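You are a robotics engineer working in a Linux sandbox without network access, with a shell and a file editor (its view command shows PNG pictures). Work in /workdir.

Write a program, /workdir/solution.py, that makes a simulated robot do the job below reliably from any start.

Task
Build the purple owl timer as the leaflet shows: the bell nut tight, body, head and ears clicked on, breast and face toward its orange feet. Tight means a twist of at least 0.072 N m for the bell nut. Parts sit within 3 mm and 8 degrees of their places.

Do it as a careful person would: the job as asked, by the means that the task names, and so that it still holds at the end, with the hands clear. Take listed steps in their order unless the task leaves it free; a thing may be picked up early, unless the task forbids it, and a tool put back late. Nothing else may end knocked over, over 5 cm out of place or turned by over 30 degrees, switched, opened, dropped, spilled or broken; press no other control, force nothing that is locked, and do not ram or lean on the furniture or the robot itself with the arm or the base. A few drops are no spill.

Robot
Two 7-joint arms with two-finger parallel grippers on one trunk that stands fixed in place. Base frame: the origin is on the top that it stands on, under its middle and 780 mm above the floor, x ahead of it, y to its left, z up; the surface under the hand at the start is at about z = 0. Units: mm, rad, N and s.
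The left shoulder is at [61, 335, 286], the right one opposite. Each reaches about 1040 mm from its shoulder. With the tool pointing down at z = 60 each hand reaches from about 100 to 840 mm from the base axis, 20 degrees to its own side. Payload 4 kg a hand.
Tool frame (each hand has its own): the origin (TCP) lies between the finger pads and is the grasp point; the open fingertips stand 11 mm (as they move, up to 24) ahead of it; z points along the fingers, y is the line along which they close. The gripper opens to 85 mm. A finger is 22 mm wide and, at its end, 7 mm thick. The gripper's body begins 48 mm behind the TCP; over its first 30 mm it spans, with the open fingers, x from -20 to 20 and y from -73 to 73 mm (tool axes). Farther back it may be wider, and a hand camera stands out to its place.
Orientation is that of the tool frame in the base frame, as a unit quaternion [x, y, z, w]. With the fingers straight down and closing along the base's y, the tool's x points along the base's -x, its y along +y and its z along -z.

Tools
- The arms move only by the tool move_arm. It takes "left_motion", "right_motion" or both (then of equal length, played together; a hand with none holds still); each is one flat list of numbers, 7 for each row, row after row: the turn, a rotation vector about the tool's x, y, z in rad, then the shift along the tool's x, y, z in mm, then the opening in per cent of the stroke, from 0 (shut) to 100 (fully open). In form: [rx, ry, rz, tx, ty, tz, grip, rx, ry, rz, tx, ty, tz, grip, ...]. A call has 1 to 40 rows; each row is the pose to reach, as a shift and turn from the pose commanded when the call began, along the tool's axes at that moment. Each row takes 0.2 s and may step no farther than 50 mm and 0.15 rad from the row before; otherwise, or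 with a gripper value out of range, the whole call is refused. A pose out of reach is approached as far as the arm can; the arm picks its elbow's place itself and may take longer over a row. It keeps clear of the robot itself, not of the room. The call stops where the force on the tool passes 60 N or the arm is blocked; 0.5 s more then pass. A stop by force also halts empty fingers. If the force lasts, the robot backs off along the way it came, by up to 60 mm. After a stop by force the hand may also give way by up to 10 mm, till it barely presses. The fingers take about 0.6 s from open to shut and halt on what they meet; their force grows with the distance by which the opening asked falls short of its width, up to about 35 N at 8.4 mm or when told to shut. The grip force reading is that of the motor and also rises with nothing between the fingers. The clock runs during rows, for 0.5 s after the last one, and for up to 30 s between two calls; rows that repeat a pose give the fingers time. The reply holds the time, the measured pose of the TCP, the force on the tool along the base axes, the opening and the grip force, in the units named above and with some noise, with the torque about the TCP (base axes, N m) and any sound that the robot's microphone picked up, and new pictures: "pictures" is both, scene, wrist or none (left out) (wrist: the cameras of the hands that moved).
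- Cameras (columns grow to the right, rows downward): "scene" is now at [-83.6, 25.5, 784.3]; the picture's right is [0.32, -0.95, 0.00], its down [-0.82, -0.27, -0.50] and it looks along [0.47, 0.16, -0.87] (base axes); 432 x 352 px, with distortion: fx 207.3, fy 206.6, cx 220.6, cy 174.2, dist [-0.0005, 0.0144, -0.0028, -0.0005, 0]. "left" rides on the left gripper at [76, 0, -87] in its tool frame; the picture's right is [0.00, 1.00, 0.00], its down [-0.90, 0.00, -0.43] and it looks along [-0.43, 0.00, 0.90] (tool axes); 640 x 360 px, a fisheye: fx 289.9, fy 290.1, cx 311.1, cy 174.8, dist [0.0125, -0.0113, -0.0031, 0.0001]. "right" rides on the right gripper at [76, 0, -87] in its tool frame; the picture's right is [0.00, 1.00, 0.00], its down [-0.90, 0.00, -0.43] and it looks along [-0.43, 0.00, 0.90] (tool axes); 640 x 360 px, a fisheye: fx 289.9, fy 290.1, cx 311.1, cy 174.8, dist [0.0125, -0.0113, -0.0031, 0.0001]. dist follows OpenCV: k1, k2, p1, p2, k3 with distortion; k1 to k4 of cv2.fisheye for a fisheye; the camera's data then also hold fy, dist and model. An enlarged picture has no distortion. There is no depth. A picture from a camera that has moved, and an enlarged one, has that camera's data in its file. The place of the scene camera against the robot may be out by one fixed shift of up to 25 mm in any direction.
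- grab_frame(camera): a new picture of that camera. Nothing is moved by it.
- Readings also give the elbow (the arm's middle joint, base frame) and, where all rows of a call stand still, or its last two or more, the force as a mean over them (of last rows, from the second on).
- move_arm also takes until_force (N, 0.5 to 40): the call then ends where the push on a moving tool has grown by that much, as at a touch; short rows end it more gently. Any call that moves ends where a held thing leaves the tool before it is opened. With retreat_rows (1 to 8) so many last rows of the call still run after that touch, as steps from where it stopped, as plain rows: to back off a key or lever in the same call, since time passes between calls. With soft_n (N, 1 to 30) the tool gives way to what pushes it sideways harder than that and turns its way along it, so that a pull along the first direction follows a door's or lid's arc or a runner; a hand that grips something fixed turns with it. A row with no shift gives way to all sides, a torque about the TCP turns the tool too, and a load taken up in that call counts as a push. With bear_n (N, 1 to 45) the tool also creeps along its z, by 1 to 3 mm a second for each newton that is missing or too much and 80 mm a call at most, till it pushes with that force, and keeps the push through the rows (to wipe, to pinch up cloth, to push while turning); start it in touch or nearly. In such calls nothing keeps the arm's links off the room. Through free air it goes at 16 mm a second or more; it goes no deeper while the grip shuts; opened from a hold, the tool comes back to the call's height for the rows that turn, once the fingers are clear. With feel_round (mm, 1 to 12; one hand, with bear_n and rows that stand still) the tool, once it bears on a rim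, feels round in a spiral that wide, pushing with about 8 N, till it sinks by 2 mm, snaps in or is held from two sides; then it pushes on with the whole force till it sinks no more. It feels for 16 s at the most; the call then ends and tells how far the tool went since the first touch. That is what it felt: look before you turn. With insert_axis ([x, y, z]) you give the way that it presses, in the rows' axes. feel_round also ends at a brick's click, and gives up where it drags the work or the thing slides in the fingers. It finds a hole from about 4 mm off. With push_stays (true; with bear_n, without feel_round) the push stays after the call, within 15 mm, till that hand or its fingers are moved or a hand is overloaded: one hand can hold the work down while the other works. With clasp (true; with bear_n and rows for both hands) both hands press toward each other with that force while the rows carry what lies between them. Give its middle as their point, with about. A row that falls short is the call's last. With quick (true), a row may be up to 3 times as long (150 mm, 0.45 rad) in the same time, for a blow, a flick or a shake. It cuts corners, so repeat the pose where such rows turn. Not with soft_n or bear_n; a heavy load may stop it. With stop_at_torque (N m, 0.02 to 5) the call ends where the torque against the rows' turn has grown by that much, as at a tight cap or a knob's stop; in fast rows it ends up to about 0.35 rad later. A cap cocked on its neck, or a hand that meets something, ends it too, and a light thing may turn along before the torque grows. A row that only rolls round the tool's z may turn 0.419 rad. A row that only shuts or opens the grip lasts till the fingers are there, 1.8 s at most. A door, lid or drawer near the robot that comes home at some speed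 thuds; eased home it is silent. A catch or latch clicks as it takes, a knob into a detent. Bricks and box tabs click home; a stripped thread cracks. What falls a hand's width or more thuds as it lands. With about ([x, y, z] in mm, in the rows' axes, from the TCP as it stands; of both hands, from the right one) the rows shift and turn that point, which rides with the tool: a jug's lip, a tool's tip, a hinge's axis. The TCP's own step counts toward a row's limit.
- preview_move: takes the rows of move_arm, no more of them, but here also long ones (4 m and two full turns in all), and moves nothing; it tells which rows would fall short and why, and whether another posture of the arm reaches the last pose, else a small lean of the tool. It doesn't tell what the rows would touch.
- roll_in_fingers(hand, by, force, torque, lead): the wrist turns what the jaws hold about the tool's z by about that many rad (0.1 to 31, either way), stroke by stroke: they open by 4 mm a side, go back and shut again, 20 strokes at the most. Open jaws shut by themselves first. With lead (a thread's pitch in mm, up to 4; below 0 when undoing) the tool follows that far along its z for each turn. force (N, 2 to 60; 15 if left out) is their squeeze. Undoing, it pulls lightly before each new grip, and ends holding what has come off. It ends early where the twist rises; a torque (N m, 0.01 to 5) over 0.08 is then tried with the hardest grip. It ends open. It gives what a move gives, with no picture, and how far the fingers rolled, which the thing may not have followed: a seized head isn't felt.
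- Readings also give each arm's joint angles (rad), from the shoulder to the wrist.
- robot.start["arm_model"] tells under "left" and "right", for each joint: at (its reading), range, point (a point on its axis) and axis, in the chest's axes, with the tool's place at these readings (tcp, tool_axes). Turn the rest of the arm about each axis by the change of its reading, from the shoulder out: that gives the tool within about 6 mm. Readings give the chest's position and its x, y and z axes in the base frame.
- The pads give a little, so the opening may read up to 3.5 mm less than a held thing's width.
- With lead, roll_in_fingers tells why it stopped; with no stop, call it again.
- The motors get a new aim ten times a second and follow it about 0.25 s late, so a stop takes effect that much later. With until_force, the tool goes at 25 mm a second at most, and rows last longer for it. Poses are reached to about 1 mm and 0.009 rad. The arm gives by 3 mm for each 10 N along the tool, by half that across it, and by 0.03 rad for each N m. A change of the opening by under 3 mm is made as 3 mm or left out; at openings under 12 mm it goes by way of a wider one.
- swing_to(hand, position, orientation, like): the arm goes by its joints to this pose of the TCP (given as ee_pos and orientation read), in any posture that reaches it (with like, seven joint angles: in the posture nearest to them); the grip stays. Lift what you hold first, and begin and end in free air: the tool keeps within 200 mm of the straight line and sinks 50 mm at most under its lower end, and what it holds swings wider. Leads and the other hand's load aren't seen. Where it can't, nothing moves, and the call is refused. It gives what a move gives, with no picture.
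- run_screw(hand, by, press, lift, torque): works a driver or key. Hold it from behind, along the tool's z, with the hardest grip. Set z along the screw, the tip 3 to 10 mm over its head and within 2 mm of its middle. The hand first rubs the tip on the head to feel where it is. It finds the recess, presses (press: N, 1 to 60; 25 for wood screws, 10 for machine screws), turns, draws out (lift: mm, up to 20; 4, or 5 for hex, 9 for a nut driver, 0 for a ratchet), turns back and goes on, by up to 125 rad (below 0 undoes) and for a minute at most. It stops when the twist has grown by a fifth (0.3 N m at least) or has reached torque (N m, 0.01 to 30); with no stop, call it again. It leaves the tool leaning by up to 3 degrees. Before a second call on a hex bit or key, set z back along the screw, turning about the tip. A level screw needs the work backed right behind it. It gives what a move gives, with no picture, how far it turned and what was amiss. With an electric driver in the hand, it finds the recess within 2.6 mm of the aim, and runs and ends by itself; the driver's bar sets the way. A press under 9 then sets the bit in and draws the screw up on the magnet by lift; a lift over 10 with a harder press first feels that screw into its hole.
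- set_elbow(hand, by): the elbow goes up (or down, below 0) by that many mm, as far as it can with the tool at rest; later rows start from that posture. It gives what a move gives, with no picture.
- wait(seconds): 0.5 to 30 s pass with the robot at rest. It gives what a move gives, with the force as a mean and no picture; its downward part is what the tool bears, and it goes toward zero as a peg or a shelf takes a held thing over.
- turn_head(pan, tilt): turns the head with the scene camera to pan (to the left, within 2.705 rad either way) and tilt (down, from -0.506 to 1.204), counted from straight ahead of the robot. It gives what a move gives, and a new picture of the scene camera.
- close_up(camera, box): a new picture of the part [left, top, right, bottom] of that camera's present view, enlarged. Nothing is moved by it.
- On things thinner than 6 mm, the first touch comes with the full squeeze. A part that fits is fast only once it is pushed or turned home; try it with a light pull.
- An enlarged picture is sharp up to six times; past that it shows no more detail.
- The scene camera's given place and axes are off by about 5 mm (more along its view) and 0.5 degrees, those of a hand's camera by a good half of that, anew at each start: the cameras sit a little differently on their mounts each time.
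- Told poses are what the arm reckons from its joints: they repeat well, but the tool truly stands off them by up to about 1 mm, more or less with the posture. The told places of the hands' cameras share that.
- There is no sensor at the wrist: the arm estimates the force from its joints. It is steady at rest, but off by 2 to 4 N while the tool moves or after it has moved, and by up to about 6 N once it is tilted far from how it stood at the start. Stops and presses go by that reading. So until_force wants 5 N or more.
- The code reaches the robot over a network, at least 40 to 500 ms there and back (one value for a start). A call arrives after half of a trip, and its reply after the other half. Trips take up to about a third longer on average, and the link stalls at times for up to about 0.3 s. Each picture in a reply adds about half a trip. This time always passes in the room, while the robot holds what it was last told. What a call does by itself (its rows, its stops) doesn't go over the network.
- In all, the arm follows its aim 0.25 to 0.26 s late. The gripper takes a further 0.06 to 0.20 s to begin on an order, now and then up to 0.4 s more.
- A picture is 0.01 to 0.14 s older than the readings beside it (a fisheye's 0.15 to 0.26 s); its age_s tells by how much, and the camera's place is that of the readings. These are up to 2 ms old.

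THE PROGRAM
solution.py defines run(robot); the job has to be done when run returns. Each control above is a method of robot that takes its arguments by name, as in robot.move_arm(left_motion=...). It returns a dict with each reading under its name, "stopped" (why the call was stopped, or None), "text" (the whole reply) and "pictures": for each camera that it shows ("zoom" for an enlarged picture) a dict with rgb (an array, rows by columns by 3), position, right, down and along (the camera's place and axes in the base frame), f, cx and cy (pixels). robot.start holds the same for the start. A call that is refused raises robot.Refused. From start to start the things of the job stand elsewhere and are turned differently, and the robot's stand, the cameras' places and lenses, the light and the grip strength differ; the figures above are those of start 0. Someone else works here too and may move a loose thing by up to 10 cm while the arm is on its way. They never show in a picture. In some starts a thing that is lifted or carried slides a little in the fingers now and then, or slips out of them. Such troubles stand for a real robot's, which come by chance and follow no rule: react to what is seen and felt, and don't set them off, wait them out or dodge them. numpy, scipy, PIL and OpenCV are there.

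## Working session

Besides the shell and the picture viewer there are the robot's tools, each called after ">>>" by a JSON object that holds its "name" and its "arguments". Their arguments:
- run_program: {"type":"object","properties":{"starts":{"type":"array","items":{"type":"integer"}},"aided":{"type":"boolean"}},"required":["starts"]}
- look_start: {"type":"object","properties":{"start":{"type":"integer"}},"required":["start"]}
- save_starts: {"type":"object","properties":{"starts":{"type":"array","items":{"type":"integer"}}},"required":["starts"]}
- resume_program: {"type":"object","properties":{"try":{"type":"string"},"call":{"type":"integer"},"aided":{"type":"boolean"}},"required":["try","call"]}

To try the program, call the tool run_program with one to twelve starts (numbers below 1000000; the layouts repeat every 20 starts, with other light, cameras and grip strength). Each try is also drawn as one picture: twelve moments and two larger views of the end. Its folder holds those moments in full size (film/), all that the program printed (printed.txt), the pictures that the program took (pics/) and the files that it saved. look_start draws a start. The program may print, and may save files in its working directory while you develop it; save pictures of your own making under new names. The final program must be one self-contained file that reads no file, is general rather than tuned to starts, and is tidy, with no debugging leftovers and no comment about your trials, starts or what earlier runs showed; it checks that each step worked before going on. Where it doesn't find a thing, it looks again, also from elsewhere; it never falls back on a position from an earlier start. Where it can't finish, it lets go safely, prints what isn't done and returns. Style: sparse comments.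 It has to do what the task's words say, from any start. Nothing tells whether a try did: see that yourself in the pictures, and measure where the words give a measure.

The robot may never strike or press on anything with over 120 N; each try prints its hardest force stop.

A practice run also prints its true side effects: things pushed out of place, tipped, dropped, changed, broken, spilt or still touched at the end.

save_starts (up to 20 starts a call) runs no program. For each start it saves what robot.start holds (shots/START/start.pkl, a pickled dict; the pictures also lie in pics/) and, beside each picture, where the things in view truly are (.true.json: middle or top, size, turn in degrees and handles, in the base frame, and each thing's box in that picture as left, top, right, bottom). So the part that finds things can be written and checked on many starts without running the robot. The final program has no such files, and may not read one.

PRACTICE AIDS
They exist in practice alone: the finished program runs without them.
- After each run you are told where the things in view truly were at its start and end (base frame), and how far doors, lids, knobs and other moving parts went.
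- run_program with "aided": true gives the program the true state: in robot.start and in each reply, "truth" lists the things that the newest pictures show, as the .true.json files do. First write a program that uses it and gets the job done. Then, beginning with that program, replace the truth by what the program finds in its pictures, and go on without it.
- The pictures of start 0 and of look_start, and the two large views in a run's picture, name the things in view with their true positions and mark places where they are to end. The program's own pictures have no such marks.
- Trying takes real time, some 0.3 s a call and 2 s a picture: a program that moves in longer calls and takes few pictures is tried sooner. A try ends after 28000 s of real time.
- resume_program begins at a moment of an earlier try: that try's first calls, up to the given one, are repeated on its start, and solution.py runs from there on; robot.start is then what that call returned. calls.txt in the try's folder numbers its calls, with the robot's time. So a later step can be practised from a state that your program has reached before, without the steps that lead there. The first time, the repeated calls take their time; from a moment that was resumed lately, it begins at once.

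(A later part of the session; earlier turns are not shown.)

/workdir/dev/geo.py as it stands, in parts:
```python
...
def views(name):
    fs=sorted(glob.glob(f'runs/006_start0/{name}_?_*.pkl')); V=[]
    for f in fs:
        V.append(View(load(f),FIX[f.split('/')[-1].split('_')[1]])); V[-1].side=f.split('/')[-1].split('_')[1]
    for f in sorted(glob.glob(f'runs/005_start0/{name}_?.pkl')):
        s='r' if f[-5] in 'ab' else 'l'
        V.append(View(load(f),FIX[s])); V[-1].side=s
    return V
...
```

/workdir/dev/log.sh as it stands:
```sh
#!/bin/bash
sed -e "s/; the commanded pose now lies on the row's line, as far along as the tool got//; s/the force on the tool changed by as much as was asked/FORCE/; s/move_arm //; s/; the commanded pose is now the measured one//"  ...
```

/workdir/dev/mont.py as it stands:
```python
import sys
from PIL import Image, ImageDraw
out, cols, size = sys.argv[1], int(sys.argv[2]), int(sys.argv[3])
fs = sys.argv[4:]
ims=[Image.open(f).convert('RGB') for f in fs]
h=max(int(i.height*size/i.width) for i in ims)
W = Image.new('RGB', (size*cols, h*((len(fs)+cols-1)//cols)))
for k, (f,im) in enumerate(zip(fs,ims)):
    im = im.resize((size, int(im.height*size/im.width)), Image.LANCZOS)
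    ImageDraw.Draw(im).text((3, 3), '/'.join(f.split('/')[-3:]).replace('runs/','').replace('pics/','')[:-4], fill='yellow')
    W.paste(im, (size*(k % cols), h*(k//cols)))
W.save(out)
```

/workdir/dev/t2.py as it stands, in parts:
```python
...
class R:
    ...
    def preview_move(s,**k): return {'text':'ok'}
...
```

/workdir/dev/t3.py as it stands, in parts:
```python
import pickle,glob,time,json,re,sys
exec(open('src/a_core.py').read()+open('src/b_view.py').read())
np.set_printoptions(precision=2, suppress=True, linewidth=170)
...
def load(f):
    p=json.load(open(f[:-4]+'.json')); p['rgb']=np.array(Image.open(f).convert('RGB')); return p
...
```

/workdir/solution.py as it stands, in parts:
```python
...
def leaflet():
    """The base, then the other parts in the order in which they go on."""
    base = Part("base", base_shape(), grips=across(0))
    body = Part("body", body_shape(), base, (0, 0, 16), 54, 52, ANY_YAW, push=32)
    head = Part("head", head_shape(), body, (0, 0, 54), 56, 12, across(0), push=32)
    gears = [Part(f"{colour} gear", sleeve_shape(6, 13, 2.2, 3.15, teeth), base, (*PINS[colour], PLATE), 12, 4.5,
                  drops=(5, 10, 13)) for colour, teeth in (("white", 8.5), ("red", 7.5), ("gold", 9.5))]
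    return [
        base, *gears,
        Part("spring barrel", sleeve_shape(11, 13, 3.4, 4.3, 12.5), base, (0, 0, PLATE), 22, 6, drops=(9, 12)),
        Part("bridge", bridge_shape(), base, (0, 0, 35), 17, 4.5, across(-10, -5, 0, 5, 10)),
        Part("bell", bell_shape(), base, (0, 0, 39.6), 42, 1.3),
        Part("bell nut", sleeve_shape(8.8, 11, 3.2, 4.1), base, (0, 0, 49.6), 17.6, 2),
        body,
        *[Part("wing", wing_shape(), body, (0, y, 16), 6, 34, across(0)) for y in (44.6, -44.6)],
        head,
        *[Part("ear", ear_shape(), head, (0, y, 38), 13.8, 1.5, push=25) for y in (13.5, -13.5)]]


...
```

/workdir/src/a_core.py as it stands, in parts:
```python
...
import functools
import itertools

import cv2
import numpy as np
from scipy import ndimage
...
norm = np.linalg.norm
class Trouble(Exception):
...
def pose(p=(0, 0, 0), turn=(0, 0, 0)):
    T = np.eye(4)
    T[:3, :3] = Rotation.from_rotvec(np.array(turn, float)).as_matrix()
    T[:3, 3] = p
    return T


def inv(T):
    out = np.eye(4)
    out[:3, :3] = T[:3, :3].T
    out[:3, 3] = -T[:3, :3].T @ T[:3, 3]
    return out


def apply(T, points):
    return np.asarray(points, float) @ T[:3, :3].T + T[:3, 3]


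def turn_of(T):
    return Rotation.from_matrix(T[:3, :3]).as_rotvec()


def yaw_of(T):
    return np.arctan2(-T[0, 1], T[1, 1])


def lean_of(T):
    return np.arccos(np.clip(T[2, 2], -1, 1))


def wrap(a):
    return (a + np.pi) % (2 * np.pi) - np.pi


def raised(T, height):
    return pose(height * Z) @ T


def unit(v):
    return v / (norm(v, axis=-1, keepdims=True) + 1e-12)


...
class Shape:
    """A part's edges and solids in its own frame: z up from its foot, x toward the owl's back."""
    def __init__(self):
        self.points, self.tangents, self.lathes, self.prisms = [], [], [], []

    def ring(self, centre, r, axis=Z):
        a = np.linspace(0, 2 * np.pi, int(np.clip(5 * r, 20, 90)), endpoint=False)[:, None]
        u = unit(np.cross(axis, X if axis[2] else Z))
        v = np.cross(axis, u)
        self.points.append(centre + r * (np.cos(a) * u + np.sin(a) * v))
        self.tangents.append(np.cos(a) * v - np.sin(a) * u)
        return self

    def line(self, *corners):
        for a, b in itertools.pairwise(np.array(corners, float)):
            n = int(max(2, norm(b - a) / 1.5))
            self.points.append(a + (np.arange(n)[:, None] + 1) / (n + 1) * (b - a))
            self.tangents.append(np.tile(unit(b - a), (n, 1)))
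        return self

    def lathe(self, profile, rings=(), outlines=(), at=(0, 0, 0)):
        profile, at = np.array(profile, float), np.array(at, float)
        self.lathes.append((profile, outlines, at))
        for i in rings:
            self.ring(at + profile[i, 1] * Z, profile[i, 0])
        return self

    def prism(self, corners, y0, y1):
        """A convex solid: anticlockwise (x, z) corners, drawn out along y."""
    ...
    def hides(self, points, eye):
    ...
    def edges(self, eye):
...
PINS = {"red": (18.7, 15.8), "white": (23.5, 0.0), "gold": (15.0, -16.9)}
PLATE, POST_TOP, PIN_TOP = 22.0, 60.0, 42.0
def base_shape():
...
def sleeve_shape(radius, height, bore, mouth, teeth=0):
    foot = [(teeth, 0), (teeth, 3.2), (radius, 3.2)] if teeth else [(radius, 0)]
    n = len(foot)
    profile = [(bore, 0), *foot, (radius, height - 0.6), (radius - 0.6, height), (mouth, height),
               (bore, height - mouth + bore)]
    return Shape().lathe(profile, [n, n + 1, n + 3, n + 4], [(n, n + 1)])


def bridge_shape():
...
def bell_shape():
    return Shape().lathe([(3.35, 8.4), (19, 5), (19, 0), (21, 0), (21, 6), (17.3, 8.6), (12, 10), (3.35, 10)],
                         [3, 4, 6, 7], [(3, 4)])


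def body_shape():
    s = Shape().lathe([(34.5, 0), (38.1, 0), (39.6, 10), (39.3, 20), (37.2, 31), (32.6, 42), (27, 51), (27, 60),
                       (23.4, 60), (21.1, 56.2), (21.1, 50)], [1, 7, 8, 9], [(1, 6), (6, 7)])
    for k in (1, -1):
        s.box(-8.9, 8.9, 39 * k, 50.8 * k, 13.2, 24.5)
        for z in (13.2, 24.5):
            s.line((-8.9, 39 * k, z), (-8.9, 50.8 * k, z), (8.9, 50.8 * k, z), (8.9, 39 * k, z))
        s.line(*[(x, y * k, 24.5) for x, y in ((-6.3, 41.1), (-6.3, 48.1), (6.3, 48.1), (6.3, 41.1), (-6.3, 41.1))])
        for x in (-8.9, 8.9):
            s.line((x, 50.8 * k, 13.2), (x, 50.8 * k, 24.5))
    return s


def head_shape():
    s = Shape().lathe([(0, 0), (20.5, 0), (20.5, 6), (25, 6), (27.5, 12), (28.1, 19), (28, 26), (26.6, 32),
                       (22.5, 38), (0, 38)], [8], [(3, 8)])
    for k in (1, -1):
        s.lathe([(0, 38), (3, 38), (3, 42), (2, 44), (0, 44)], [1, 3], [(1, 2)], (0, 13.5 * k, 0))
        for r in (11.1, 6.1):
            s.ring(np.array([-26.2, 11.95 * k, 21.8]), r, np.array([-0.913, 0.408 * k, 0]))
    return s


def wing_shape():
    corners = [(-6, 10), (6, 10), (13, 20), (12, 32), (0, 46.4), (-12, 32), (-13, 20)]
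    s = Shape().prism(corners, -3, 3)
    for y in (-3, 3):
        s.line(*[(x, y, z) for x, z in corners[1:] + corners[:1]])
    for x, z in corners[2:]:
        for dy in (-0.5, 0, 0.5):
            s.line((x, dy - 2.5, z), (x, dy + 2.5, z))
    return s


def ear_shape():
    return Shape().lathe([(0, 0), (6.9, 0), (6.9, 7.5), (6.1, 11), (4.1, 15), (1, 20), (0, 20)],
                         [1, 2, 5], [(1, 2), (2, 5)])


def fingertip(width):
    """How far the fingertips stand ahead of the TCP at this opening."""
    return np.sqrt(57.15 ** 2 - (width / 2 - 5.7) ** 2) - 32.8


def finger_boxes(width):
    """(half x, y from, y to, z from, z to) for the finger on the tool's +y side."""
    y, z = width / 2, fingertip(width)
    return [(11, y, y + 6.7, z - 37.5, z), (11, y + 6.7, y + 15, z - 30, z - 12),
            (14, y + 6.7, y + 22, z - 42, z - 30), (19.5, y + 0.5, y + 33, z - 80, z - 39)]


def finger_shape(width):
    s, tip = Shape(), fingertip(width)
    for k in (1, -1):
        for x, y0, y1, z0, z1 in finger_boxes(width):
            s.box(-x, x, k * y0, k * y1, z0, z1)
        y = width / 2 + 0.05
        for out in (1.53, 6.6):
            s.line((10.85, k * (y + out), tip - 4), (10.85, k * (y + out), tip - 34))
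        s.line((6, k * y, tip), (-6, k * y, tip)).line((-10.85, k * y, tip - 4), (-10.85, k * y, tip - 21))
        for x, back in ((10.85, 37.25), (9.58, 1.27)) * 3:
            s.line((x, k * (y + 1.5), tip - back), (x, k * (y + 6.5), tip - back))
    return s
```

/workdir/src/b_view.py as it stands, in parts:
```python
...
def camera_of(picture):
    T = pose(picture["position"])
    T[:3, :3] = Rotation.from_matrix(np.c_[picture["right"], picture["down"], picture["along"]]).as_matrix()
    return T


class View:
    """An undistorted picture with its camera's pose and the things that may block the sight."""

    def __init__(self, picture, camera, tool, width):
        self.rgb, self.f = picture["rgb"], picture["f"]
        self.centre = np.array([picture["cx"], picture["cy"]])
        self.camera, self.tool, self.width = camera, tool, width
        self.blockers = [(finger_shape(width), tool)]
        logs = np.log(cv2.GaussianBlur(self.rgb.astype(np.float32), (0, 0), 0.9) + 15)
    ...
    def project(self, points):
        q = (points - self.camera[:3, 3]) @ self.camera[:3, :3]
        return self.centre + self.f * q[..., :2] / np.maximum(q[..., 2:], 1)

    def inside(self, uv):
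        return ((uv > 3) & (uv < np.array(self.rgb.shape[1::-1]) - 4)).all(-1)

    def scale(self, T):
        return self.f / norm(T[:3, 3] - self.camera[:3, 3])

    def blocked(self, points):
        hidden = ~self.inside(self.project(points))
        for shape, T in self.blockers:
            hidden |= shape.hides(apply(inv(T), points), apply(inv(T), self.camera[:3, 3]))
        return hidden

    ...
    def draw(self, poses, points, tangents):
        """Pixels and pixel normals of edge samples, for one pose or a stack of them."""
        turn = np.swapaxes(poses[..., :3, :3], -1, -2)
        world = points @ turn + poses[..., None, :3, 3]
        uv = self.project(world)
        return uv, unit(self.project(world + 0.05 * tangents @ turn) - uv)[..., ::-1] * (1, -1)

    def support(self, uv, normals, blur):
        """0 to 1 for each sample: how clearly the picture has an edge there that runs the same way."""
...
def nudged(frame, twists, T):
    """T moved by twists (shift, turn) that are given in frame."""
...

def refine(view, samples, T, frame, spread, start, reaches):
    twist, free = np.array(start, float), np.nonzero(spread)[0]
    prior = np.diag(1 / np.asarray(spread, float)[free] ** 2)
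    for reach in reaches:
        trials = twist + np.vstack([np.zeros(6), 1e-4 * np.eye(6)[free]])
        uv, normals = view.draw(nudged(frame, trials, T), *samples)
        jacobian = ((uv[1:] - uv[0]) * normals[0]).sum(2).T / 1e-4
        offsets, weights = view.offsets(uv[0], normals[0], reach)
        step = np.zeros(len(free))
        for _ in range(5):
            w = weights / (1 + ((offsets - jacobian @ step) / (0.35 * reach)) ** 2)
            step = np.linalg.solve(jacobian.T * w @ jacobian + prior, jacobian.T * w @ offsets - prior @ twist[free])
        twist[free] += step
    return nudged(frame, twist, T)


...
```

View /tmp/m.png

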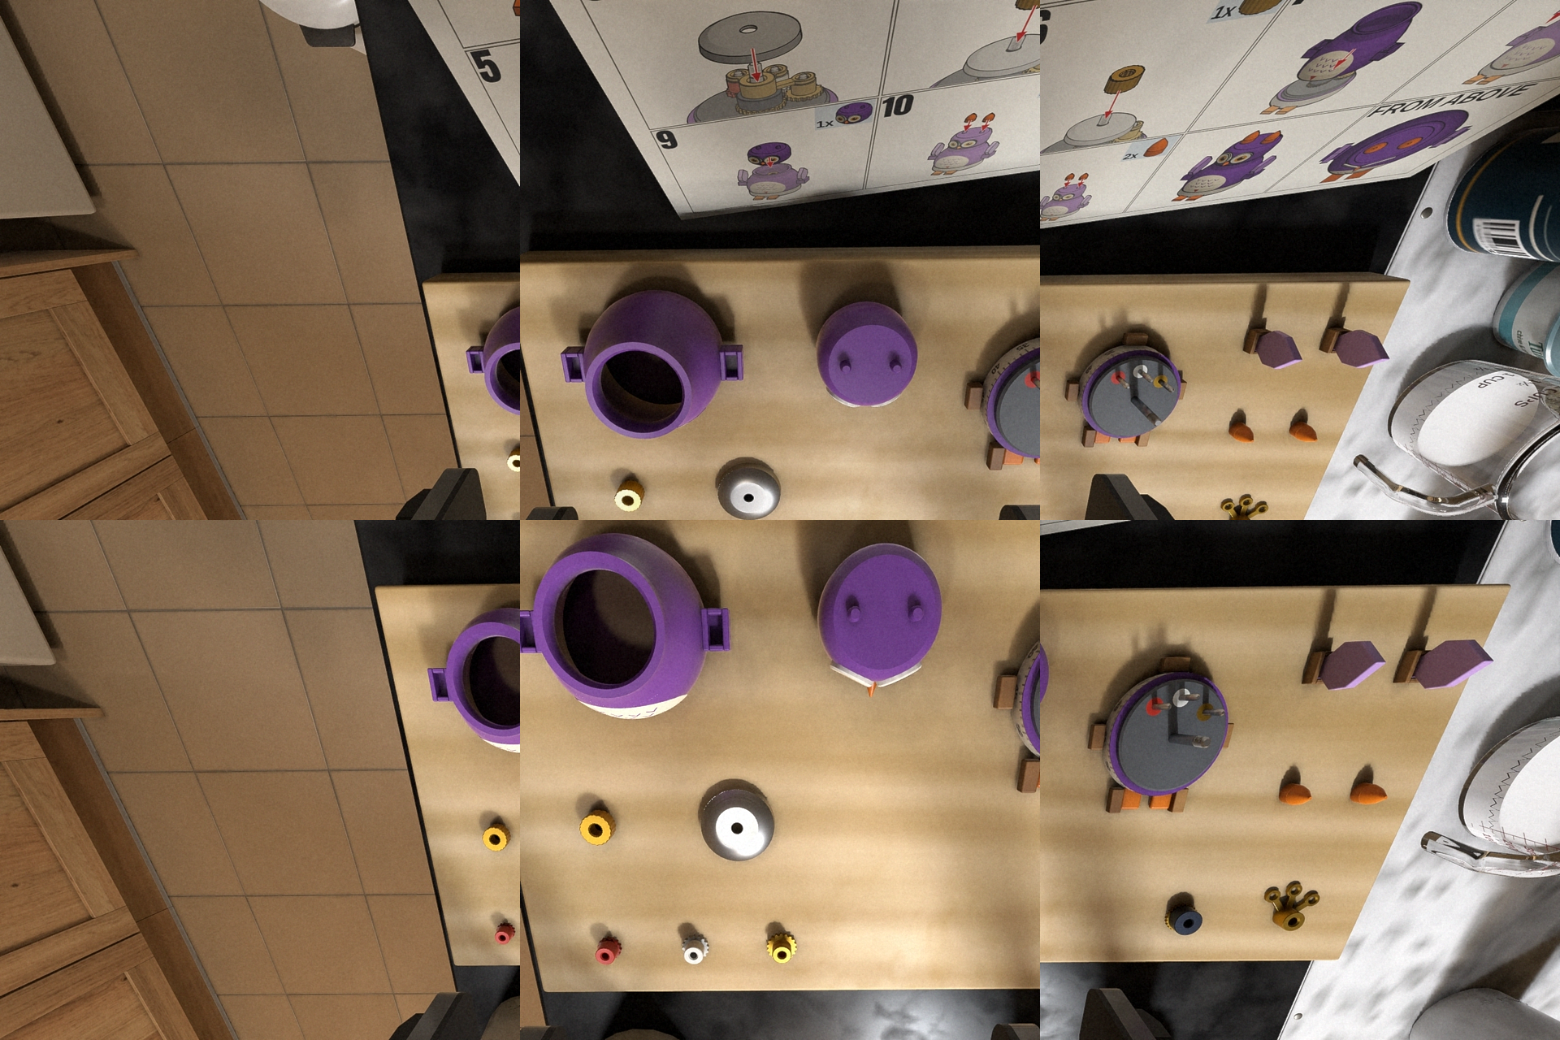

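```bash
cd /workdir; cp -r src /tmp/src_old; python - <<'EOF'
s=open('src/a_core.py').read()
s=s.replace('''import itertools

import cv2''','''import itertools
from typing import NamedTuple

import cv2''')
s=s.replace('''def raised(T, height):
    return pose(height * Z) @ T


''','')
s=s.replace('''    return Shape().lathe(profile, [n, n + 1, n + 3, n + 4], [(n, n + 1)])''','''    return Shape().lathe(profile, [0, n, n + 1, n + 3, n + 4], [(n, n + 1)])''')
s=s.replace('''                         [3, 4, 6, 7], [(3, 4)])''','''                         [0, 2, 3, 4, 6, 7], [(3, 4)])''')
s=s.replace('''(22.5, 38), (0, 38)], [8], [(3, 8)])''','''(22.5, 38), (0, 38)], [1, 3, 8], [(1, 2), (3, 8)])''')
s=s.replace('''    s = Shape().prism(corners, -3, 3)
    for y in (-3, 3):
        s.line(*[(x, y, z) for x, z in corners[1:] + corners[:1]])
''','''    s = Shape().prism(corners, -3, 3).box(-6, 6, -3, 3, 0, 10)
    for y in (-3, 3):
        s.line(*[(x, y, z) for x, z in corners[1:] + corners[:1]])
    s.line((-6, 3, 0), (6, 3, 0), (6, -3, 0), (-6, -3, 0), (-6, 3, 0))
''')
s=s.replace('''    """(half x, y from, y to, z from, z to) for the finger on the tool's +y side."""
    y, z = width / 2, fingertip(width)
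    return [(11, y, y + 6.7, z - 37.5, z), (11, y + 6.7, y + 15, z - 30, z - 12),
            (14, y + 6.7, y + 22, z - 42, z - 30), (19.5, y + 0.5, y + 33, z - 80, z - 39)]''','''    """The x, y and z ranges that the finger on the tool's +y side fills."""
    y, z = width / 2, fingertip(width)
    return [(-11, 11, y, y + 6.7, z - 37.5, z), (-11, 11, y + 6.7, y + 15, z - 30, z - 12),
            (-14, 14, y + 6.7, y + 22, z - 42, z - 30), (-20, 20, y + 0.5, y + 33, z - 80, z - 39)]''')
s=s.replace('''        for x, y0, y1, z0, z1 in finger_boxes(width):
            s.box(-x, x, k * y0, k * y1, z0, z1)''','''        for x0, x1, y0, y1, z0, z1 in finger_boxes(width):
            s.box(x0, x1, k * y0, k * y1, z0, z1)''')
open('src/a_core.py','w').write(s)

s=open('src/b_view.py').read()
s=s[:s.index('def refine(')]+'''def refine(sights, T, frame, spread, start, reaches):
    """Draws the edge samples of each view onto its edges; spread tells how freely each twist may go."""
    twist, free = np.array(start, float), np.nonzero(spread)[0]
    prior = np.diag(1 / np.asarray(spread, float)[free] ** 2)
    for reach in reaches:
        trials, rows = nudged(frame, twist + np.vstack([np.zeros(6), 1e-4 * np.eye(6)[free]]), T), []
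        for view, samples in sights:
            uv, normals = view.draw(trials, *samples)
            rows.append((((uv[1:] - uv[0]) * normals[0]).sum(2).T / 1e-4, *view.offsets(uv[0], normals[0], reach)))
        jacobian, offsets, weights = map(np.concatenate, zip(*rows))
        step = np.zeros(len(free))
        for _ in range(5):
            w = weights / (1 + ((offsets - jacobian @ step) / (0.35 * reach)) ** 2)
            step = np.linalg.solve(jacobian.T * w @ jacobian + prior, jacobian.T * w @ offsets - prior @ twist[free])
        twist[free] += step
    return nudged(frame, twist, T)


def match(view, shape, T):
    samples = view.edges(shape, T)
    return view.support(*view.draw(T, *samples), 1).mean() if len(samples[0]) >= 15 else 0.0


def fit(views, shape, guesses, span, spread, frame=None, step=0.5, tries=3):
    """Searches +-span around each guess in the first view, then refines in all. Returns the pose and its match.

    span and spread are twists in frame, or along the base's axes if there is none."""
    view, starts = views[0], []
    blur = 0.45 * step * view.scale(guesses[0])
    for T in guesses:
        pivot, samples = pose(T[:3, 3]) if frame is None else frame, view.edges(shape, T)
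        if len(samples[0]) < 15:
            continue
        size = max(norm(apply(inv(pivot) @ T, samples[0]), axis=1).mean(), 5)
        steps = np.r_[[step] * 3, [step / size] * 3]
        grid = np.array(list(itertools.product(*[d * np.arange(-(s // d), s // d + 1) for s, d in zip(span, steps)])))
        few = [a[::1 + len(a) // 160] for a in samples]
        scores = np.concatenate([view.support(*view.draw(nudged(pivot, some, T), *few), blur).mean(1)
                                 for some in np.array_split(grid, 1 + len(grid) // 1500)])
        for _ in range(1 + (tries - 1) // len(guesses)):
            starts.append((scores.max(), T, pivot, grid[np.argmax(scores)]))
            scores[(abs(grid - starts[-1][3]) < 2.5 * steps).all(1)] = 0
    best, reach = (guesses[0], 0.0), float(np.clip(round(2.5 * blur), 3, 8))
    for score, T, pivot, start in sorted(starts, key=lambda s: -s[0])[:tries]:
        sights = [(v, v.edges(shape, nudged(pivot, start, T))) for v in views]
        if score > 0 and all(len(samples[0]) >= 15 for _, samples in sights):
            found = refine(sights, T, pivot, spread, start, (reach, reach, 3, 2, 2))
            best = max(best, (found, np.mean([match(v, shape, found) for v in views])), key=lambda b: b[1])
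    return best
'''
s=s.replace('''    def scale(self, T):''','''    def on_level(self, uv, z):
        """The point at height z that this pixel shows."""
        ray = self.camera[:3, :3] @ np.r_[(uv - self.centre) / self.f, 1]
        return self.camera[:3, 3] + ray * (z - self.camera[2, 3]) / ray[2]

    def hue(self, points):
        uv = self.project(points)
        u, v = np.rint(uv[self.inside(uv)]).astype(int).T
        return np.median(self.tones[v, u, 1:], 0) if len(u) else np.full(2, 9.0)

    def patches(self, colour, radius):
        """The pixels in the middle of patches of about this colour and size, the clearest first."""
        inner, outer = (cv2.GaussianBlur(self.tones[::4, ::4], (0, 0), k * radius / 4) for k in (0.5, 1.5))
        contrast = norm(inner - outer, axis=2)
        clear = likeness(inner[..., 1:], colour) * contrast / (contrast + 0.2)
        v, u = np.nonzero((clear == ndimage.maximum_filter(clear, int(radius / 4) * 2 + 1)) & (clear > 0.12))
        return 4 * np.c_[u, v][np.argsort(-clear[v, u])]

    def scale(self, T):''')
s=s.replace('''class View:''','''def likeness(hue, colour):
    """1 where a hue (log red / green, log green / blue) is this colour, falling to 0."""
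    return np.exp(-0.5 * (((hue - np.array(colour)) / (0.25, 0.4)) ** 2).sum(-1))


class View:''')
open('src/b_view.py','w').write(s)
EOF
cat > src/c_hand.py <<'EOF'


# ---------------------------------------------------------------- the hands

DOWN = np.diag([-1.0, 1.0, -1.0, 1.0])
PARKS = {"left": (260, 670, 330), "right": (400, -290, 370)}
WRIST, NEAREST, FARTHEST = 310.0, 243.0, 735.0
PALM = [(-25, 25, 0, 45, -78, -48), (-45, 45, 0, 45, -200, -78), (45, 100, 0, 40, -125, -66),
        (-60, 60, 0, 60, -370, -200)]


def tool_at(spot):
    """The tool's pose for a spot: x, y, z, yaw, and tilt about the line along which the fingers close."""
    (c, cos), (s, sin) = np.cos(spot[3:]), np.sin(spot[3:])
    return np.array([[-c * cos, -s, -c * sin, spot[0]], [-s * cos, c, -s * sin, spot[1]],
                     [sin, 0, -cos, spot[2]], [0, 0, 0, 1]])


def spot_of(tool, near):
    """The spot for a tool pose, with its yaw within half a turn of near."""
    return np.r_[tool[:3, 3], near + wrap(yaw_of(tool) - near), np.arctan2(tool[2, 0], -tool[2, 2])]


def above(spot, height):
    return spot + (0, 0, height, 0, 0)


@functools.cache
def hand_cloud(width):
    """Points on the hand's outside, in the tool's frame."""
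    points = []
    for box in finger_boxes(width) + PALM:
        ranges = np.reshape(box, (3, 2))
        grid = np.array(list(itertools.product(*[np.linspace(a, b, 2 + int((b - a) / 16)) for a, b in ranges])))
        points.append(grid[((grid == ranges[:, 0]) | (grid == ranges[:, 1])).any(1)])
    points = np.concatenate(points)
    return np.vstack([points, points * (1, -1, 1)])


def clearance(tool, width, points):
    """The least distance, up to 8 mm, from the hand to these points."""
    boxes = np.reshape(finger_boxes(width) + PALM, (-1, 3, 2))
    q = apply(inv(tool), points)
    q = q[q[:, 2] < 33, None]
    q[..., 1] = abs(q[..., 1])
    gaps = np.maximum(np.maximum(boxes[..., 0] - q, q - boxes[..., 1]), 0)
    return np.sqrt((gaps ** 2).sum(2).min(initial=64))


class Hand:
    def __init__(self, robot, side):
        self.robot, self.side, self.reply = robot, side, robot.start
        model = robot.start["arm_model"][side]
        self.shoulder = np.array(robot.start["chest position"]) + (*model["point"][0][:2], 0)
        self.swivel_sense, self.roll_sense = np.sign(np.array(model["axis"])[[0, 6], 2])
        self.opening = min(self.width, 85)
        self.lens = robot.start["pictures"][side]
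        self.told = self.mount = inv(self.tool) @ camera_of(self.lens)
        self.calibrated, self.clicks = False, 0
        self.resync()

    def reading(self, name):
        return np.array(self.reply[f"{self.side}_{name}"], float)

    @property
    def tool(self):
        return pose(self.reading("ee_pos"), Rotation.from_quat(self.reading("orientation")).as_rotvec())

    @property
    def width(self):
        return float(self.reading("width"))

    def easy_yaw(self, point):
        """The yaw that puts the last joint in the middle of its range."""
        return np.arctan2(*(point[:2] - self.shoulder[:2])[::-1]) - np.pi

    def resync(self):
        self.aim = self.tool
        self.spot = spot_of(self.aim, self.easy_yaw(self.aim[:3, 3]) + self.roll_sense * self.reading("joint angles")[6])

    def eased(self, spot):
        """The same pose, with the yaw that this hand would take it at."""
        easy = self.easy_yaw(spot)
        return np.r_[spot[:3], easy + wrap(spot[3] - easy), spot[4]]

    def strain(self, spot):
        """How near the arm comes to its limits at this spot: 0 at ease, 1 or more out of reach."""
        wrist = apply(tool_at(spot), -WRIST * Z)
        span = norm(wrist - self.shoulder)
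        roll = abs(spot[3] - self.easy_yaw(wrist))
        return max(0, (NEAREST + 34 - span) / 30, (span - FARTHEST + 34) / 30, (roll - 1.9) / 0.8,
                   (200 - norm(wrist[:2])) / 90)

    def path(self, stops, pace, turn):
        path, last = [], self.spot
        for stop in stops:
            steps = max(norm(stop[:3] - last[:3]) / pace, norm(stop[3:] - last[3:]) / turn, 1)
            path += list(np.linspace(last, stop, int(np.ceil(steps)) + 1)[1:])
            last = stop
        return path

    def motion(self, path):
        rows, turn = [], np.zeros(3)
        for spot in path:
            step = inv(self.aim) @ tool_at(spot)
            short = turn_of(step)
            turn = min(short, short - 2 * np.pi * unit(short), key=lambda w: norm(w - turn))
            rows += [*turn, *step[:3, 3], self.opening / 0.85]
        return {f"{self.side}_motion": [float(v) for v in rows]}

    def reaches(self, *stops):
        try:
            return "short" not in self.robot.preview_move(**self.motion(self.path(stops, 150, 0.6)[:40]))["text"]
        except self.robot.Refused:
            return False

    def move(self, *stops, opening=None, pace=45, rest=1, **options):
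        """Goes straight from stop to stop. Returns whether it got to the last one."""
        if opening is not None:
            self.opening = min(opening, 85)
        path = self.path(stops or [self.spot], pace, 0.13)
        path += path[-1:] * rest
        while path:
            count = 40 if np.ptp([self.spot, *path], axis=0)[3:].sum() < 2.9 else 22
            some, path = path[:count], path[count:]
            self.reply = self.robot.move_arm(**self.motion(some), pictures="none", **options)
            self.clicks += any(word in str(self.reply.get("heard")) for word in ("snap", "click"))
            if self.reply["stopped"]:
                trail = np.linspace([self.spot, *some[:-1]], some, 20).reshape(-1, 5)
                some = [trail[np.argmin(norm(trail[:, :3] - self.reading("ee_pos"), axis=1))]]
            self.spot, self.aim = some[-1], tool_at(some[-1])
            error = inv(self.aim) @ self.tool
            if norm(error[:3, 3]) > 1.5 or norm(turn_of(error)) > 0.015:
                self.resync()
            if self.opening == 0 and "left the tool" in str(self.reply["stopped"]):
                raise Trouble("it slipped out of the fingers")
            if self.reply["stopped"] or norm(error[:3, 3]) > 4:
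                return False
        return True

    def go(self, *stops, **options):
        """A move through free air."""
        if not self.move(*stops, **options):
            if self.reply["stopped"] or norm(self.spot[:2] - stops[-1][:2]) > 15 or not self.move(stops[-1], **options):
                raise Trouble(f"the {self.side} arm fell short")

    def lower(self, spot, force=8, pace=2.5):
        """Goes down to spot till something firm is in the way. Returns the height that is left."""
        for _ in range(4):
            height = self.spot[2]
            if self.move(spot, pace=pace, until_force=force) or self.spot[2] > height - 1 or self.spot[2] < spot[2] + 3:
                break
        return self.reading("ee_pos")[2] - spot[2]

    def shut(self):
        self.move(opening=0, rest=2)
        return self.width

    def park(self):
        """Goes up and aside, and takes the posture with the elbow on top."""
        place = np.array(PARKS[self.side], float)
        self.move(above(self.spot, max(0, 280 - self.spot[2])), rest=0)
        self.move(np.r_[place, self.spot[3], 0], rest=0)
        yaw = self.easy_yaw(place)
        quaternion = Rotation.from_matrix(tool_at(np.r_[place, yaw, 0])[:3, :3]).as_quat()
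        self.reply = self.robot.swing_to(hand=self.side, position=place.tolist(), orientation=quaternion.tolist(),
                                         like=[self.swivel_sense * (yaw + np.pi), 0.2, 0, 1.6, 0, 1.35, 0])
        self.resync()

    def calibrate(self):
        """Finds how the camera really sits on the hand, from where it shows the fingers."""
        self.move(opening=60, rest=3)
        view, fingers = self.look(apply(self.tool, 5 * Z), 44), finger_shape(self.width)
        view.blockers, fingers.prisms = [], []
        seen, score = fit([view], fingers, [view.tool], (9, 9, 13, 0, 0, 0), (4, 4, 6, 0.005, 0.005, 0.005),
                          frame=view.camera, step=0.8, tries=6)
        if score > 0.66:
            self.mount, self.calibrated = inv(seen) @ view.camera, True

    def look(self, point, radius):
        """An enlarged view of the ball around point."""
        q = apply(inv(self.tool @ self.mount), point)
        half = np.clip(self.lens["f"] * radius / norm(q), 54, 175)
        middle = (self.lens["cx"], self.lens["cy"]) + self.lens["f"] * np.arctan2(norm(q[:2]), q[2]) * unit(q[:2])
        middle = np.clip(middle, half, np.array(self.lens["rgb"].shape[1::-1]) - half)
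        box = [int(v) for v in (*(middle - half), *(middle + half))]
        picture = self.robot.close_up(camera=self.side, box=box)["pictures"]["zoom"]
        tool = camera_of(picture) @ inv(self.told)
        return View(picture, tool @ self.mount, tool, self.width)
EOF
sed -i '/^DOWN = /d' src/c_hand.py
python - <<'EOF'
exec(open('/workdir/src/a_core.py').read()+open('/workdir/src/b_view.py').read()+open('/workdir/src/c_hand.py').read())
sp=np.array([1,2,3,.7,.3]); DOWN=np.diag([-1.,1,-1,1])
print(abs(tool_at(sp)-pose(sp[:3],sp[3]*Z)@DOWN@pose(turn=sp[4]*Y)).max(), spot_of(tool_at(sp),0), len(hand_cloud(20)))
import pickle
out,truth,_=pickle.load(open('/workdir/runs/015_start36/survey.pkl','rb'))
SH={'timer base':base_shape(),'gold gear':sleeve_shape(6,13,2.2,3.15,9.5),'red gear':sleeve_shape(6,13,2.2,3.15,9.5),'white gear':sleeve_shape(6,13,2.2,3.15,9.5),'spring barrel':sleeve_shape(11,13,3.4,4.3,12.5),'gear bridge':sleeve_shape(8.5,12,3.4,4.65),'timer bell':bell_shape(),'bell nut':sleeve_shape(8.8,11,3.2,4.1),'owl body':body_shape(),'owl head':head_shape(),'owl wing':wing_shape(),'ear tuft':ear_shape()}
for t in truth:
    if t['name'] in SH:
        r=[]
        for o in out:
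            v=View(*o); c=np.array([*t['centre'][:2],36])-(10*(t['name']=='gear bridge'),0,0)
            if v.inside(v.project(c)): r.append(v.hue(c+SH[t['name']].cloud*(.7,.7,1)).round(2))
        print(t['name'],*r)
print('wood',View(*out[1]).hue(np.array([[250,130,36.]])))
EOF
```

```text
2.220446049250313e-16 [1.  2.  3.  0.7 0.3] 1516
gold gear [0.3  0.88]
white gear [0.15 0.2 ]
red gear [0.69 0.25] [0.7  0.23]
spring barrel [ 0.03 -0.06] [0.07 0.08]
gear bridge [0.38 0.87] [0.28 0.64]
timer bell [0.01 0.01] [0.03 0.02]
owl wing [ 0.32 -0.12] [ 0.31 -0.09]
owl wing [ 0.31 -0.06] [ 0.31 -0.07]
bell nut [0.29 0.88] [0.27 0.85] [0.3  0.61]
owl body [ 0.35 -0.18] [ 0.33 -0.22]
owl head [ 0.46 -0.65] [ 0.34 -0.48]
ear tuft [0.62 0.78] [0.63 0.73]
ear tuft [0.62 0.8 ] [0.63 0.75]
timer base [-0.01 -0.03] [-0.01 -0.02] [-0.   -0.02]
wood [0.1309495  0.21637583]
```

```bash
cd /workdir; wc -l src/*.py; grep -n "^def \|^class " src/b_view.py src/c_hand.py; head -12 src/c_hand.py; dev/log.sh runs/013_start8 | grep -A9 "^ear plan" | grep -v "^ *[0-9]* t=.*[0-9] $" | cut -c1-150 | tail -8; dev/log.sh runs/013_start8 | grep -E "ear (down|pushed|sits)|snap" | cut -c1-170
```

```text
  262 src/a_core.py
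  157 src/b_view.py
  188 src/c_hand.py
   48 src/d_parts.py
  240 src/f_job.py
  895 total
src/b_view.py:5:def camera_of(picture):
src/b_view.py:11:def likeness(hue, colour):
src/b_view.py:16:class View:
src/b_view.py:100:def nudged(frame, twists, T):
src/b_view.py:109:def refine(sights, T, frame, spread, start, reaches):
src/b_view.py:127:def match(view, shape, T):
src/b_view.py:132:def fit(views, shape, guesses, span, spread, frame=None, step=0.5, tries=3):
src/c_hand.py:11:def tool_at(spot):
src/c_hand.py:18:def spot_of(tool, near):
src/c_hand.py:23:def above(spot, height):
src/c_hand.py:28:def hand_cloud(width):
src/c_hand.py:39:def clearance(tool, width, points):
src/c_hand.py:49:class Hand:


# ---------------------------------------------------------------- the hands

PARKS = {"left": (260, 670, 330), "right": (400, -290, 370)}
WRIST, NEAREST, FARTHEST = 310.0, 243.0, 735.0
PALM = [(-25, 25, 0, 45, -78, -48), (-45, 45, 0, 45, -200, -78), (45, 100, 0, 40, -125, -66),
        (-60, 60, 0, 60, -370, -200)]


def tool_at(spot):
    """The tool's pose for a spot: x, y, z, yaw, and tilt about the line along which the fingers close."""
ear seen [355.1   6.5  36. ] -0.0 0.64
ear in hand [ 0.37  0.08 -0.85] [-0.  -0.9  0. ] 0.52 same 0.51 
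head seen [393.4 110.2 105.4] -2.0 0.36
--
ear plan 7.2 left [355.   -45.    61.84  -4.08   0.  ] [392.95  98.3  167.    -4.12   0.  ] 0
ear seen [355.1 -45.6  36. ] -0.0 0.58
ear in hand [-1.09  0.03  0.84] [0.  0.3 0. ] 0.52 same 0.51 
head seen [395.9 109.1 105.4] 6.4 0.18
white gear down to [0.47 0.25 6.1 ] [-1.5  0.   7.5]
white gear sits [-0.1   0.82  1.26] [-0.1 -0.1 -0. ] 0.43
red gear down to [ 0.1   0.27 11.2 ] [1.2 0.1 2.7]
red gear sits [-0.13  0.47  1.56] [ 0.1 -0.1  0. ] 0.47
gold gear down to [ 0.1   0.53 10.7 ] [0.1 1.9 3.9]
gold gear sits [ 0.03 -0.11 -1.17] [ 0.  0. -0.] 0.47
    142 t=471.1 l [393.7, 111.1, 121.4] F [-6.3, 3.1, 26.0] w 54.1 {'heard': 'snap'}
    193 t=573.0 l [394.7, 111.6, 136.9] F [-5.7, 4.7, 33.5] w 56.1 {'heard': 'snap'}
ear down to [ 0.32 -0.19  8.85] [-0.3  1.1  1.8]
ear pushed to [0.22 0.01 7.55] [1.2 1.5 1.2]
ear sits [-0.05  0.37  1.22] [-0.1 -0.  -0. ] 0.18
ear down to [ 0.53 -0.01  3.95] [0.7 0.4 2.7]
    231 t=646.5 l [393.2, 98.9, 168.9] F [0.3, 0.3, 1.4] w 13.3 {'stopped': "stopped in row 11 (left hand): FORCE", 'heard': 'snap'}
ear pushed to [ 0.73 -0.11  2.15] [0.3 0.3 1.4]
ear sits [0.41 0.21 5.42] [0.1 0.2 0. ] 0.26
```

```bash
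cd /workdir; f=($(ls runs/013_start8/fit*.jpg)); n=${#f[@]}; python dev/mont.py /tmp/m.png 3 500 ${f[$((n-13))]} ${f[$((n-10))]} ${f[$((n-5))]}
```

```text
(no output)
```

View /tmp/m.png

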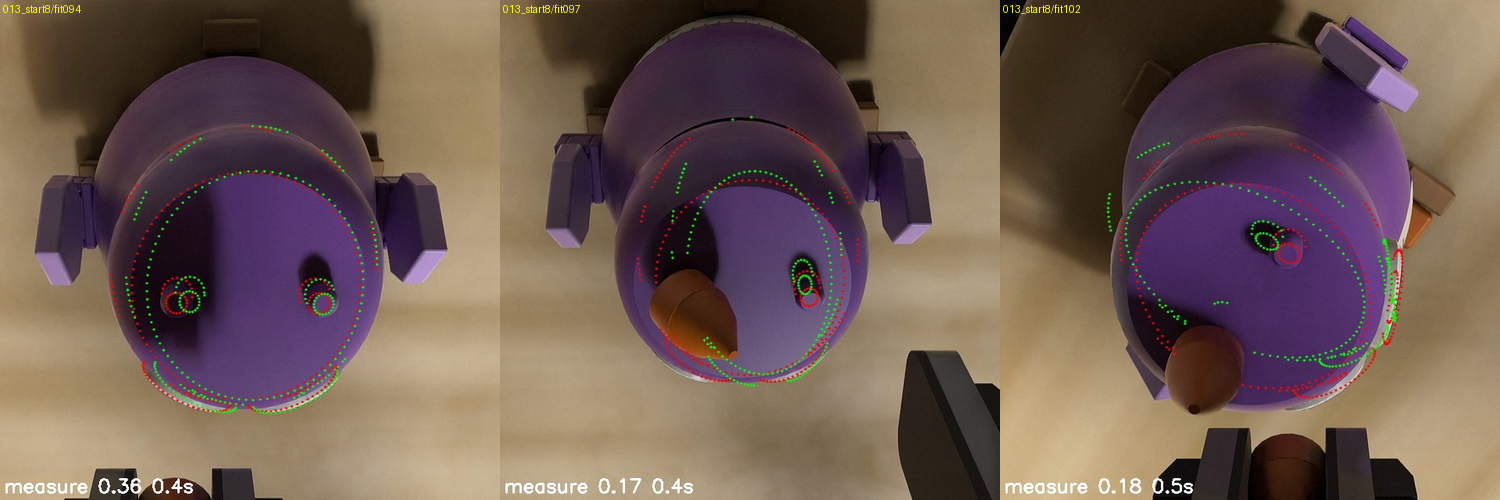

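```bash
cd /workdir; python - <<'EOF'
s=open('src/a_core.py').read()
s=s.replace('''def yaw_of(T):''','''def rigid(T):
    return pose(T[:3, 3], turn_of(T))


def yaw_of(T):''')
s=s.replace('''        self.points, self.tangents, self.lathes, self.prisms = [], [], [], []
''','''        self.points, self.tangents, self.lathes, self.prisms = [], [], [], []
        self.pale = None
''')
s=s.replace('''            s.line((x, 50.8 * k, 13.2), (x, 50.8 * k, 24.5))
    return s''','''            s.line((x, 50.8 * k, 13.2), (x, 50.8 * k, 24.5))
    s.pale = np.array([(-r * np.cos(a), r * np.sin(a), z) for r, z in ((40, 14), (39.7, 20), (38.8, 25), (37.8, 30))
                       for a in np.linspace(-0.35, 0.35, 8)])
    return s''')
s=s.replace('''        for r in (11.1, 6.1):
            s.ring(np.array([-26.2, 11.95 * k, 21.8]), r, np.array([-0.913, 0.408 * k, 0]))
    return s''','''        for r in (11.1, 6.1):
            s.ring(np.array([-26.2, 11.95 * k, 21.8]), r, np.array([-0.913, 0.408 * k, 0]))
    eye = Shape().ring(np.array([-26.2, 11.95, 21.8]), 9, np.array([-0.913, 0.408, 0])).cloud
    s.pale = np.vstack([eye, eye * (1, -1, 1)])
    return s''')
open('src/a_core.py','w').write(s)
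s=open('src/b_view.py').read()
s=s.replace('''        twist[free] += step
    return nudged(frame, twist, T)''','''        twist[free] += step
    return rigid(nudged(frame, twist, T))''')
s=s.replace('''    def hue(self, points):
        uv = self.project(points)
        u, v = np.rint(uv[self.inside(uv)]).astype(int).T
        return np.median(self.tones[v, u, 1:], 0) if len(u) else np.full(2, 9.0)
''','''    def hues(self, points):
        u, v = np.rint(self.project(points[~self.blocked(points)])).astype(int).T
        return self.tones[v, u, 1:]
''')
s=s.replace('''def fit(views''','''def faces_front(view, shape, T):
    """Above 0 where the white patches of a purple part lie as T has them, below 0 where they lie opposite."""
    votes = 0
    for k in (1, -1):
        points = shape.pale * (k, k, 1)
        hues = view.hues(apply(T, points[~shape.hides(points, apply(inv(T), view.camera[:3, 3]))]))
        votes += k * np.sign(0.2 - hues[:, 0] + hues[:, 1]).sum()
    return votes / len(shape.pale)


def fit(views''')
open('src/b_view.py','w').write(s)
EOF
cat > src/d_parts.py <<'EOF'


# ---------------------------------------------------------------- the parts

def across(*degrees):
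    return np.radians([half + d for half in (0, 180) for d in degrees])


ANY_YAW = across(*range(0, 180, 6))
HALF_TURN = pose(turn=np.pi * Z)


class Grip(NamedTuple):
    """The pads meet the part's axis at height, aside of their middle and back from their tips, at an angle to it."""
    width: float
    height: float
    angle: float
    aside: float
    back: float
    yaws: np.ndarray

    def spots(self, T):
        axis = T[:3, 2]
        lying = np.hypot(*axis[:2]) > 0.2
        for yaw in np.arctan2(axis[1], axis[0]) + across(0) if lying else yaw_of(T) + self.yaws:
            lean = np.arctan2(axis @ (np.cos(yaw), np.sin(yaw), 0), axis[2])
            spot = np.r_[apply(T, self.height * Z), yaw, wrap(self.angle + lean)]
            spot[:3] = apply(tool_at(spot), (-self.aside, 0, self.back - fingertip(self.width)))
            yield spot


class Part:
    """top and side: width and height of the grip when it stands and when it lies; yaws: its grips, if it has a front.

    drops: heights over the seat to let go at; slack: how far over its seat it may come to rest before it is fastened."""

    def __init__(self, name, shape, colour, parent=None, seat=(0, 0, 0), top=(0, 0), side=None, yaws=None,
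                 drops=(0,), slack=2.5, push=0):
        self.name, self.shape, self.colour, self.parent, self.seat = name, shape, colour, parent, pose(seat)
        self.top, self.side, self.yaws, self.drops, self.slack, self.push = top, side, yaws, drops, slack, push
        self.radius, self.height = norm(shape.cloud[:, :2], axis=1).max(), shape.cloud[:, 2].max()
        self.middle, self.size = self.height / 2 * Z, np.hypot(self.radius, self.height / 2)
        self.round, self.flat = yaws is None, name == "wing"
        self.pose, self.fitted = None, parent is None

    @property
    def place(self):
        return self.parent.pose @ self.seat

    @property
    def cloud(self):
        return apply(self.pose, self.shape.cloud)

    def resting(self, yaw, lean, level):
        """Its pose, with its middle over the origin, when it leans so on that level."""
        T = pose(turn=yaw * Z) @ pose(turn=lean * X) @ pose(-self.middle)
        return pose((level - apply(T, self.shape.cloud)[:, 2].min()) * Z) @ T

    def grips(self):
        """The ways to hold it as it now stands or lies, each with a cost."""
        if lean_of(self.pose) < 0.3:
            width, height = self.top
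            tilts = [0] if self.name == "bell nut" else np.radians(range(-24, 25, 6))
            return [(12 * abs(tilt) + (tilt < 0),
                     Grip(width, height + 4 + 9 * np.sin(abs(tilt)), tilt, 0, 4, ANY_YAW if self.round else self.yaws))
                    for tilt in tilts]
        yaws, backs = (across(90), (0, 1.5)) if self.flat else (across(*range(0, 180, 30)), (2.5, 4.5, 7))
        return [(6 / (back + 1) + abs(aside) / 7, Grip(*self.side, angle, aside, back, yaws))
                for angle in np.radians(range(-180, 180, 10)) for aside in (-7, 0, 7) for back in backs]


def leaflet():
    """The base, then the other parts in the order in which they go on."""
    grey, brass, purple = (0.04, 0.05), (0.3, 0.8), (0.36, -0.45)
    base = Part("base", base_shape(), grey, yaws=across(0))
    body = Part("body", body_shape(), purple, base, (0, 0, 16), (54, 52), (54, 55.5), ANY_YAW, slack=4.5, push=32)
    head = Part("head", head_shape(), purple, body, (0, 0, 54), (56, 12), (56, 21), across(0), slack=3, push=32)
    gears = [Part(f"{name} gear", sleeve_shape(6, 13, 2.2, 3.15, teeth), colour, base, (*PINS[name], PLATE),
                  (12, 4.5), (2 * teeth - 1, 2), drops=(5, 10, 13), slack=16)
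             for name, teeth, colour in (("white", 8.5, (0.1, 0.15)), ("red", 7.5, (0.7, 0.25)), ("gold", 9.5, brass))]
    return [
        base, *gears,
        Part("spring barrel", sleeve_shape(11, 13, 3.4, 4.3, 12.5), grey, base, (0, 0, PLATE), (22, 6), (24, 3),
             drops=(9, 12), slack=16),
        Part("bridge", bridge_shape(), brass, base, (0, 0, 35), (17, 4.5), (17, 8), across(-10, -5, 0, 5, 10)),
        Part("bell", bell_shape(), grey, base, (0, 0, 39.6), (42, 1.3), (42, 3)),
        Part("bell nut", sleeve_shape(8.8, 11, 3.2, 4.1), brass, base, (0, 0, 49.6), (17.6, 2), (17.6, 5.5), slack=8),
        body,
        *[Part("wing", wing_shape(), (0.3, -0.2), body, (0, y, 16), (6, 34), (26, 22), across(0), slack=3.5)
          for y in (44.6, -44.6)],
        head,
        *[Part("ear", ear_shape(), (0.62, 0.75), head, (0, y, 38), (13.8, 1.5), (13.8, 4), slack=5.5, push=25)
          for y in (13.5, -13.5)]]


def judge(view, part, T):
    """How well the part's edges and colour at T agree with the view, 0 to 1."""
    hues = view.hues(apply(T, part.shape.cloud * (0.75, 0.75, 1)))
    if len(hues) < 0.4 * len(part.shape.cloud):
        return 0.0
    return match(view, part.shape, T) * np.sqrt(likeness(np.median(hues, 0), part.colour))


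def fronted(views, part, T):
    """T, or T turned half round if the views show the part's face or breast on the other side."""
    wrong = part.shape.pale is not None and sum(faces_front(view, part.shape, T) for view in views) < -0.1
    return T @ HALF_TURN if wrong else T


def detect(view, part, level, leans, most=4):
    """(score, pose) for the likeliest patches of the view, as the part standing or lying on this level."""
    turns = np.radians(range(0, 360, 15))
    rests = [part.resting(yaw, lean, level) for lean in np.radians(leans)
             for yaw in (turns[:1] if part.round and abs(np.sin(lean)) < 0.01 else turns)]
    distance = norm(view.on_level(view.centre, level) - view.camera[:3, 3])
    step, span = 0.7 + part.size / 25, 4 + 0.4 * part.size
    tip, turn = 0.2 * any(leans), 0.3 * (any(leans) or not part.round)
    spread, blockers, found = (9, 9, 3 * any(leans), tip, tip, turn), view.blockers, []
    for uv in view.patches(part.colour, 0.8 * part.size * view.f / distance)[:most]:
        guesses = [pose(view.on_level(uv, apply(T, part.middle)[2]) * (1, 1, 0)) @ T for T in rests]
        view.blockers = blockers[:1]
        T, _ = fit([view], part.shape, guesses, (span, span, 0, 0, 0, 0), spread, step=step, tries=5)
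        if lean_of(T) > 0.3 and not (part.round or part.flat):
            T, _ = fit([view], part.shape, [T @ pose(turn=a * Z) for a in turns], (4, 4, 0, 0, 0, 0), spread, step=step)
        view.blockers = blockers
        found.append((judge(view, part, T), fronted([view], part, T)))
    return found
EOF
cat > dev/t4.py <<'EOF'
import pickle,glob,time,sys
exec(''.join(open(f).read() for f in sorted(glob.glob('src/[a-d]_*.py'))))
np.set_printoptions(precision=1, suppress=True, linewidth=170)
out=pickle.load(open(sys.argv[1],'rb'))[0]
views=[View(*o) for o in out]
done=set()
for p in leaflet():
    if p.name in done: continue
    done.add(p.name); t0=time.time()
    c=sorted([x for v in views for x in detect(v,p,36,[0])],key=lambda x:-x[0])
    print(p.name.ljust(14),round(time.time()-t0,1),len(c),' | '.join(f"{s:.2f} {T[:2,3].round()} {np.degrees(yaw_of(T)):.0f}" for s,T in c[:6]))
EOF
python dev/t4.py runs/015_start36/survey.pkl
```

```text
base           16.4 24 0.25 [ 490. -159.] -75 | 0.21 [535. -57.] -135 | 0.17 [134. 303.] 167 | 0.17 [471. -64.] 91 | 0.16 [128. 348.] -77 | 0.14 [529. 266.] -63
white gear     1.3 24 0.29 [581. 153.] -0 | 0.28 [202.   9.] -0 | 0.26 [ 537. -174.] -0 | 0.22 [140. 328.] -0 | 0.21 [500. -69.] -0 | 0.21 [363. 325.] -0
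red gear       1.3 24 0.60 [189. 334.] -0 | 0.59 [189. 334.] -0 | 0.32 [362.  72.] -0 | 0.26 [356.  71.] -0 | 0.21 [304. -96.] -0 | 0.21 [356.  70.] -0
gold gear      1.3 24 0.55 [189. 222.] -0 | 0.45 [271. 328.] -0 | 0.36 [271. 330.] -0 | 0.35 [203. -75.] -0 | 0.33 [270. 328.] -0 | 0.25 [269. 329.] -0
spring barrel  1.6 24 0.59 [202.   8.] -0 | 0.36 [271. 249.] -0 | 0.20 [ 531. -174.] -0 | 0.18 [145. 321.] -0 | 0.17 [496.  -5.] -0 | 0.16 [148.  54.] -0
bridge         15.8 24 0.43 [203. -78.] 1 | 0.38 [200. -79.] 0 | 0.34 [271. 329.] -92 | 0.14 [271. 329.] 43 | 0.14 [268. 328.] 62 | 0.14 [208. 226.] 151
bell           2.1 24 0.28 [200.   6.] -0 | 0.20 [447. 123.] -0 | 0.18 [137.  35.] -0 | 0.18 [450. -88.] -0 | 0.17 [448. 231.] -0 | 0.17 [447. 128.] -0
bell nut       1.4 24 0.68 [271. 329.] -0 | 0.67 [271. 329.] -0 | 0.38 [268. 329.] -0 | 0.32 [191. 222.] -0 | 0.29 [268. 328.] -0 | 0.19 [205. -75.] -0
body           10.9 21 0.63 [371. 298.] 0 | 0.61 [373. 300.] 1 | 0.60 [372. 299.] 0 | 0.27 [384. 178.] -76 | 0.26 [378. 179.] -75 | 0.09 [345.  73.] -74
wing           5.4 24 0.65 [385. -94.] -179 | 0.63 [385. -34.] 1 | 0.59 [384. -97.] 180 | 0.36 [567. -28.] -165 | 0.35 [377. 251.] -171 | 0.32 [378. 252.] -180
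head           13.7 24 0.53 [377. 175.] 0 | 0.44 [373. 303.] 131 | 0.41 [379. 175.] -106 | 0.33 [369. 288.] 34 | 0.28 [377. 311.] 149 | 0.22 [360. 296.] 14
ear            0.9 21 0.48 [ 302. -101.] -0 | 0.48 [304. -99.] -0 | 0.48 [301. -48.] -0 | 0.47 [304. -46.] -0 | 0.26 [299.  73.] -0 | 0.25 [192. 332.] -0
```

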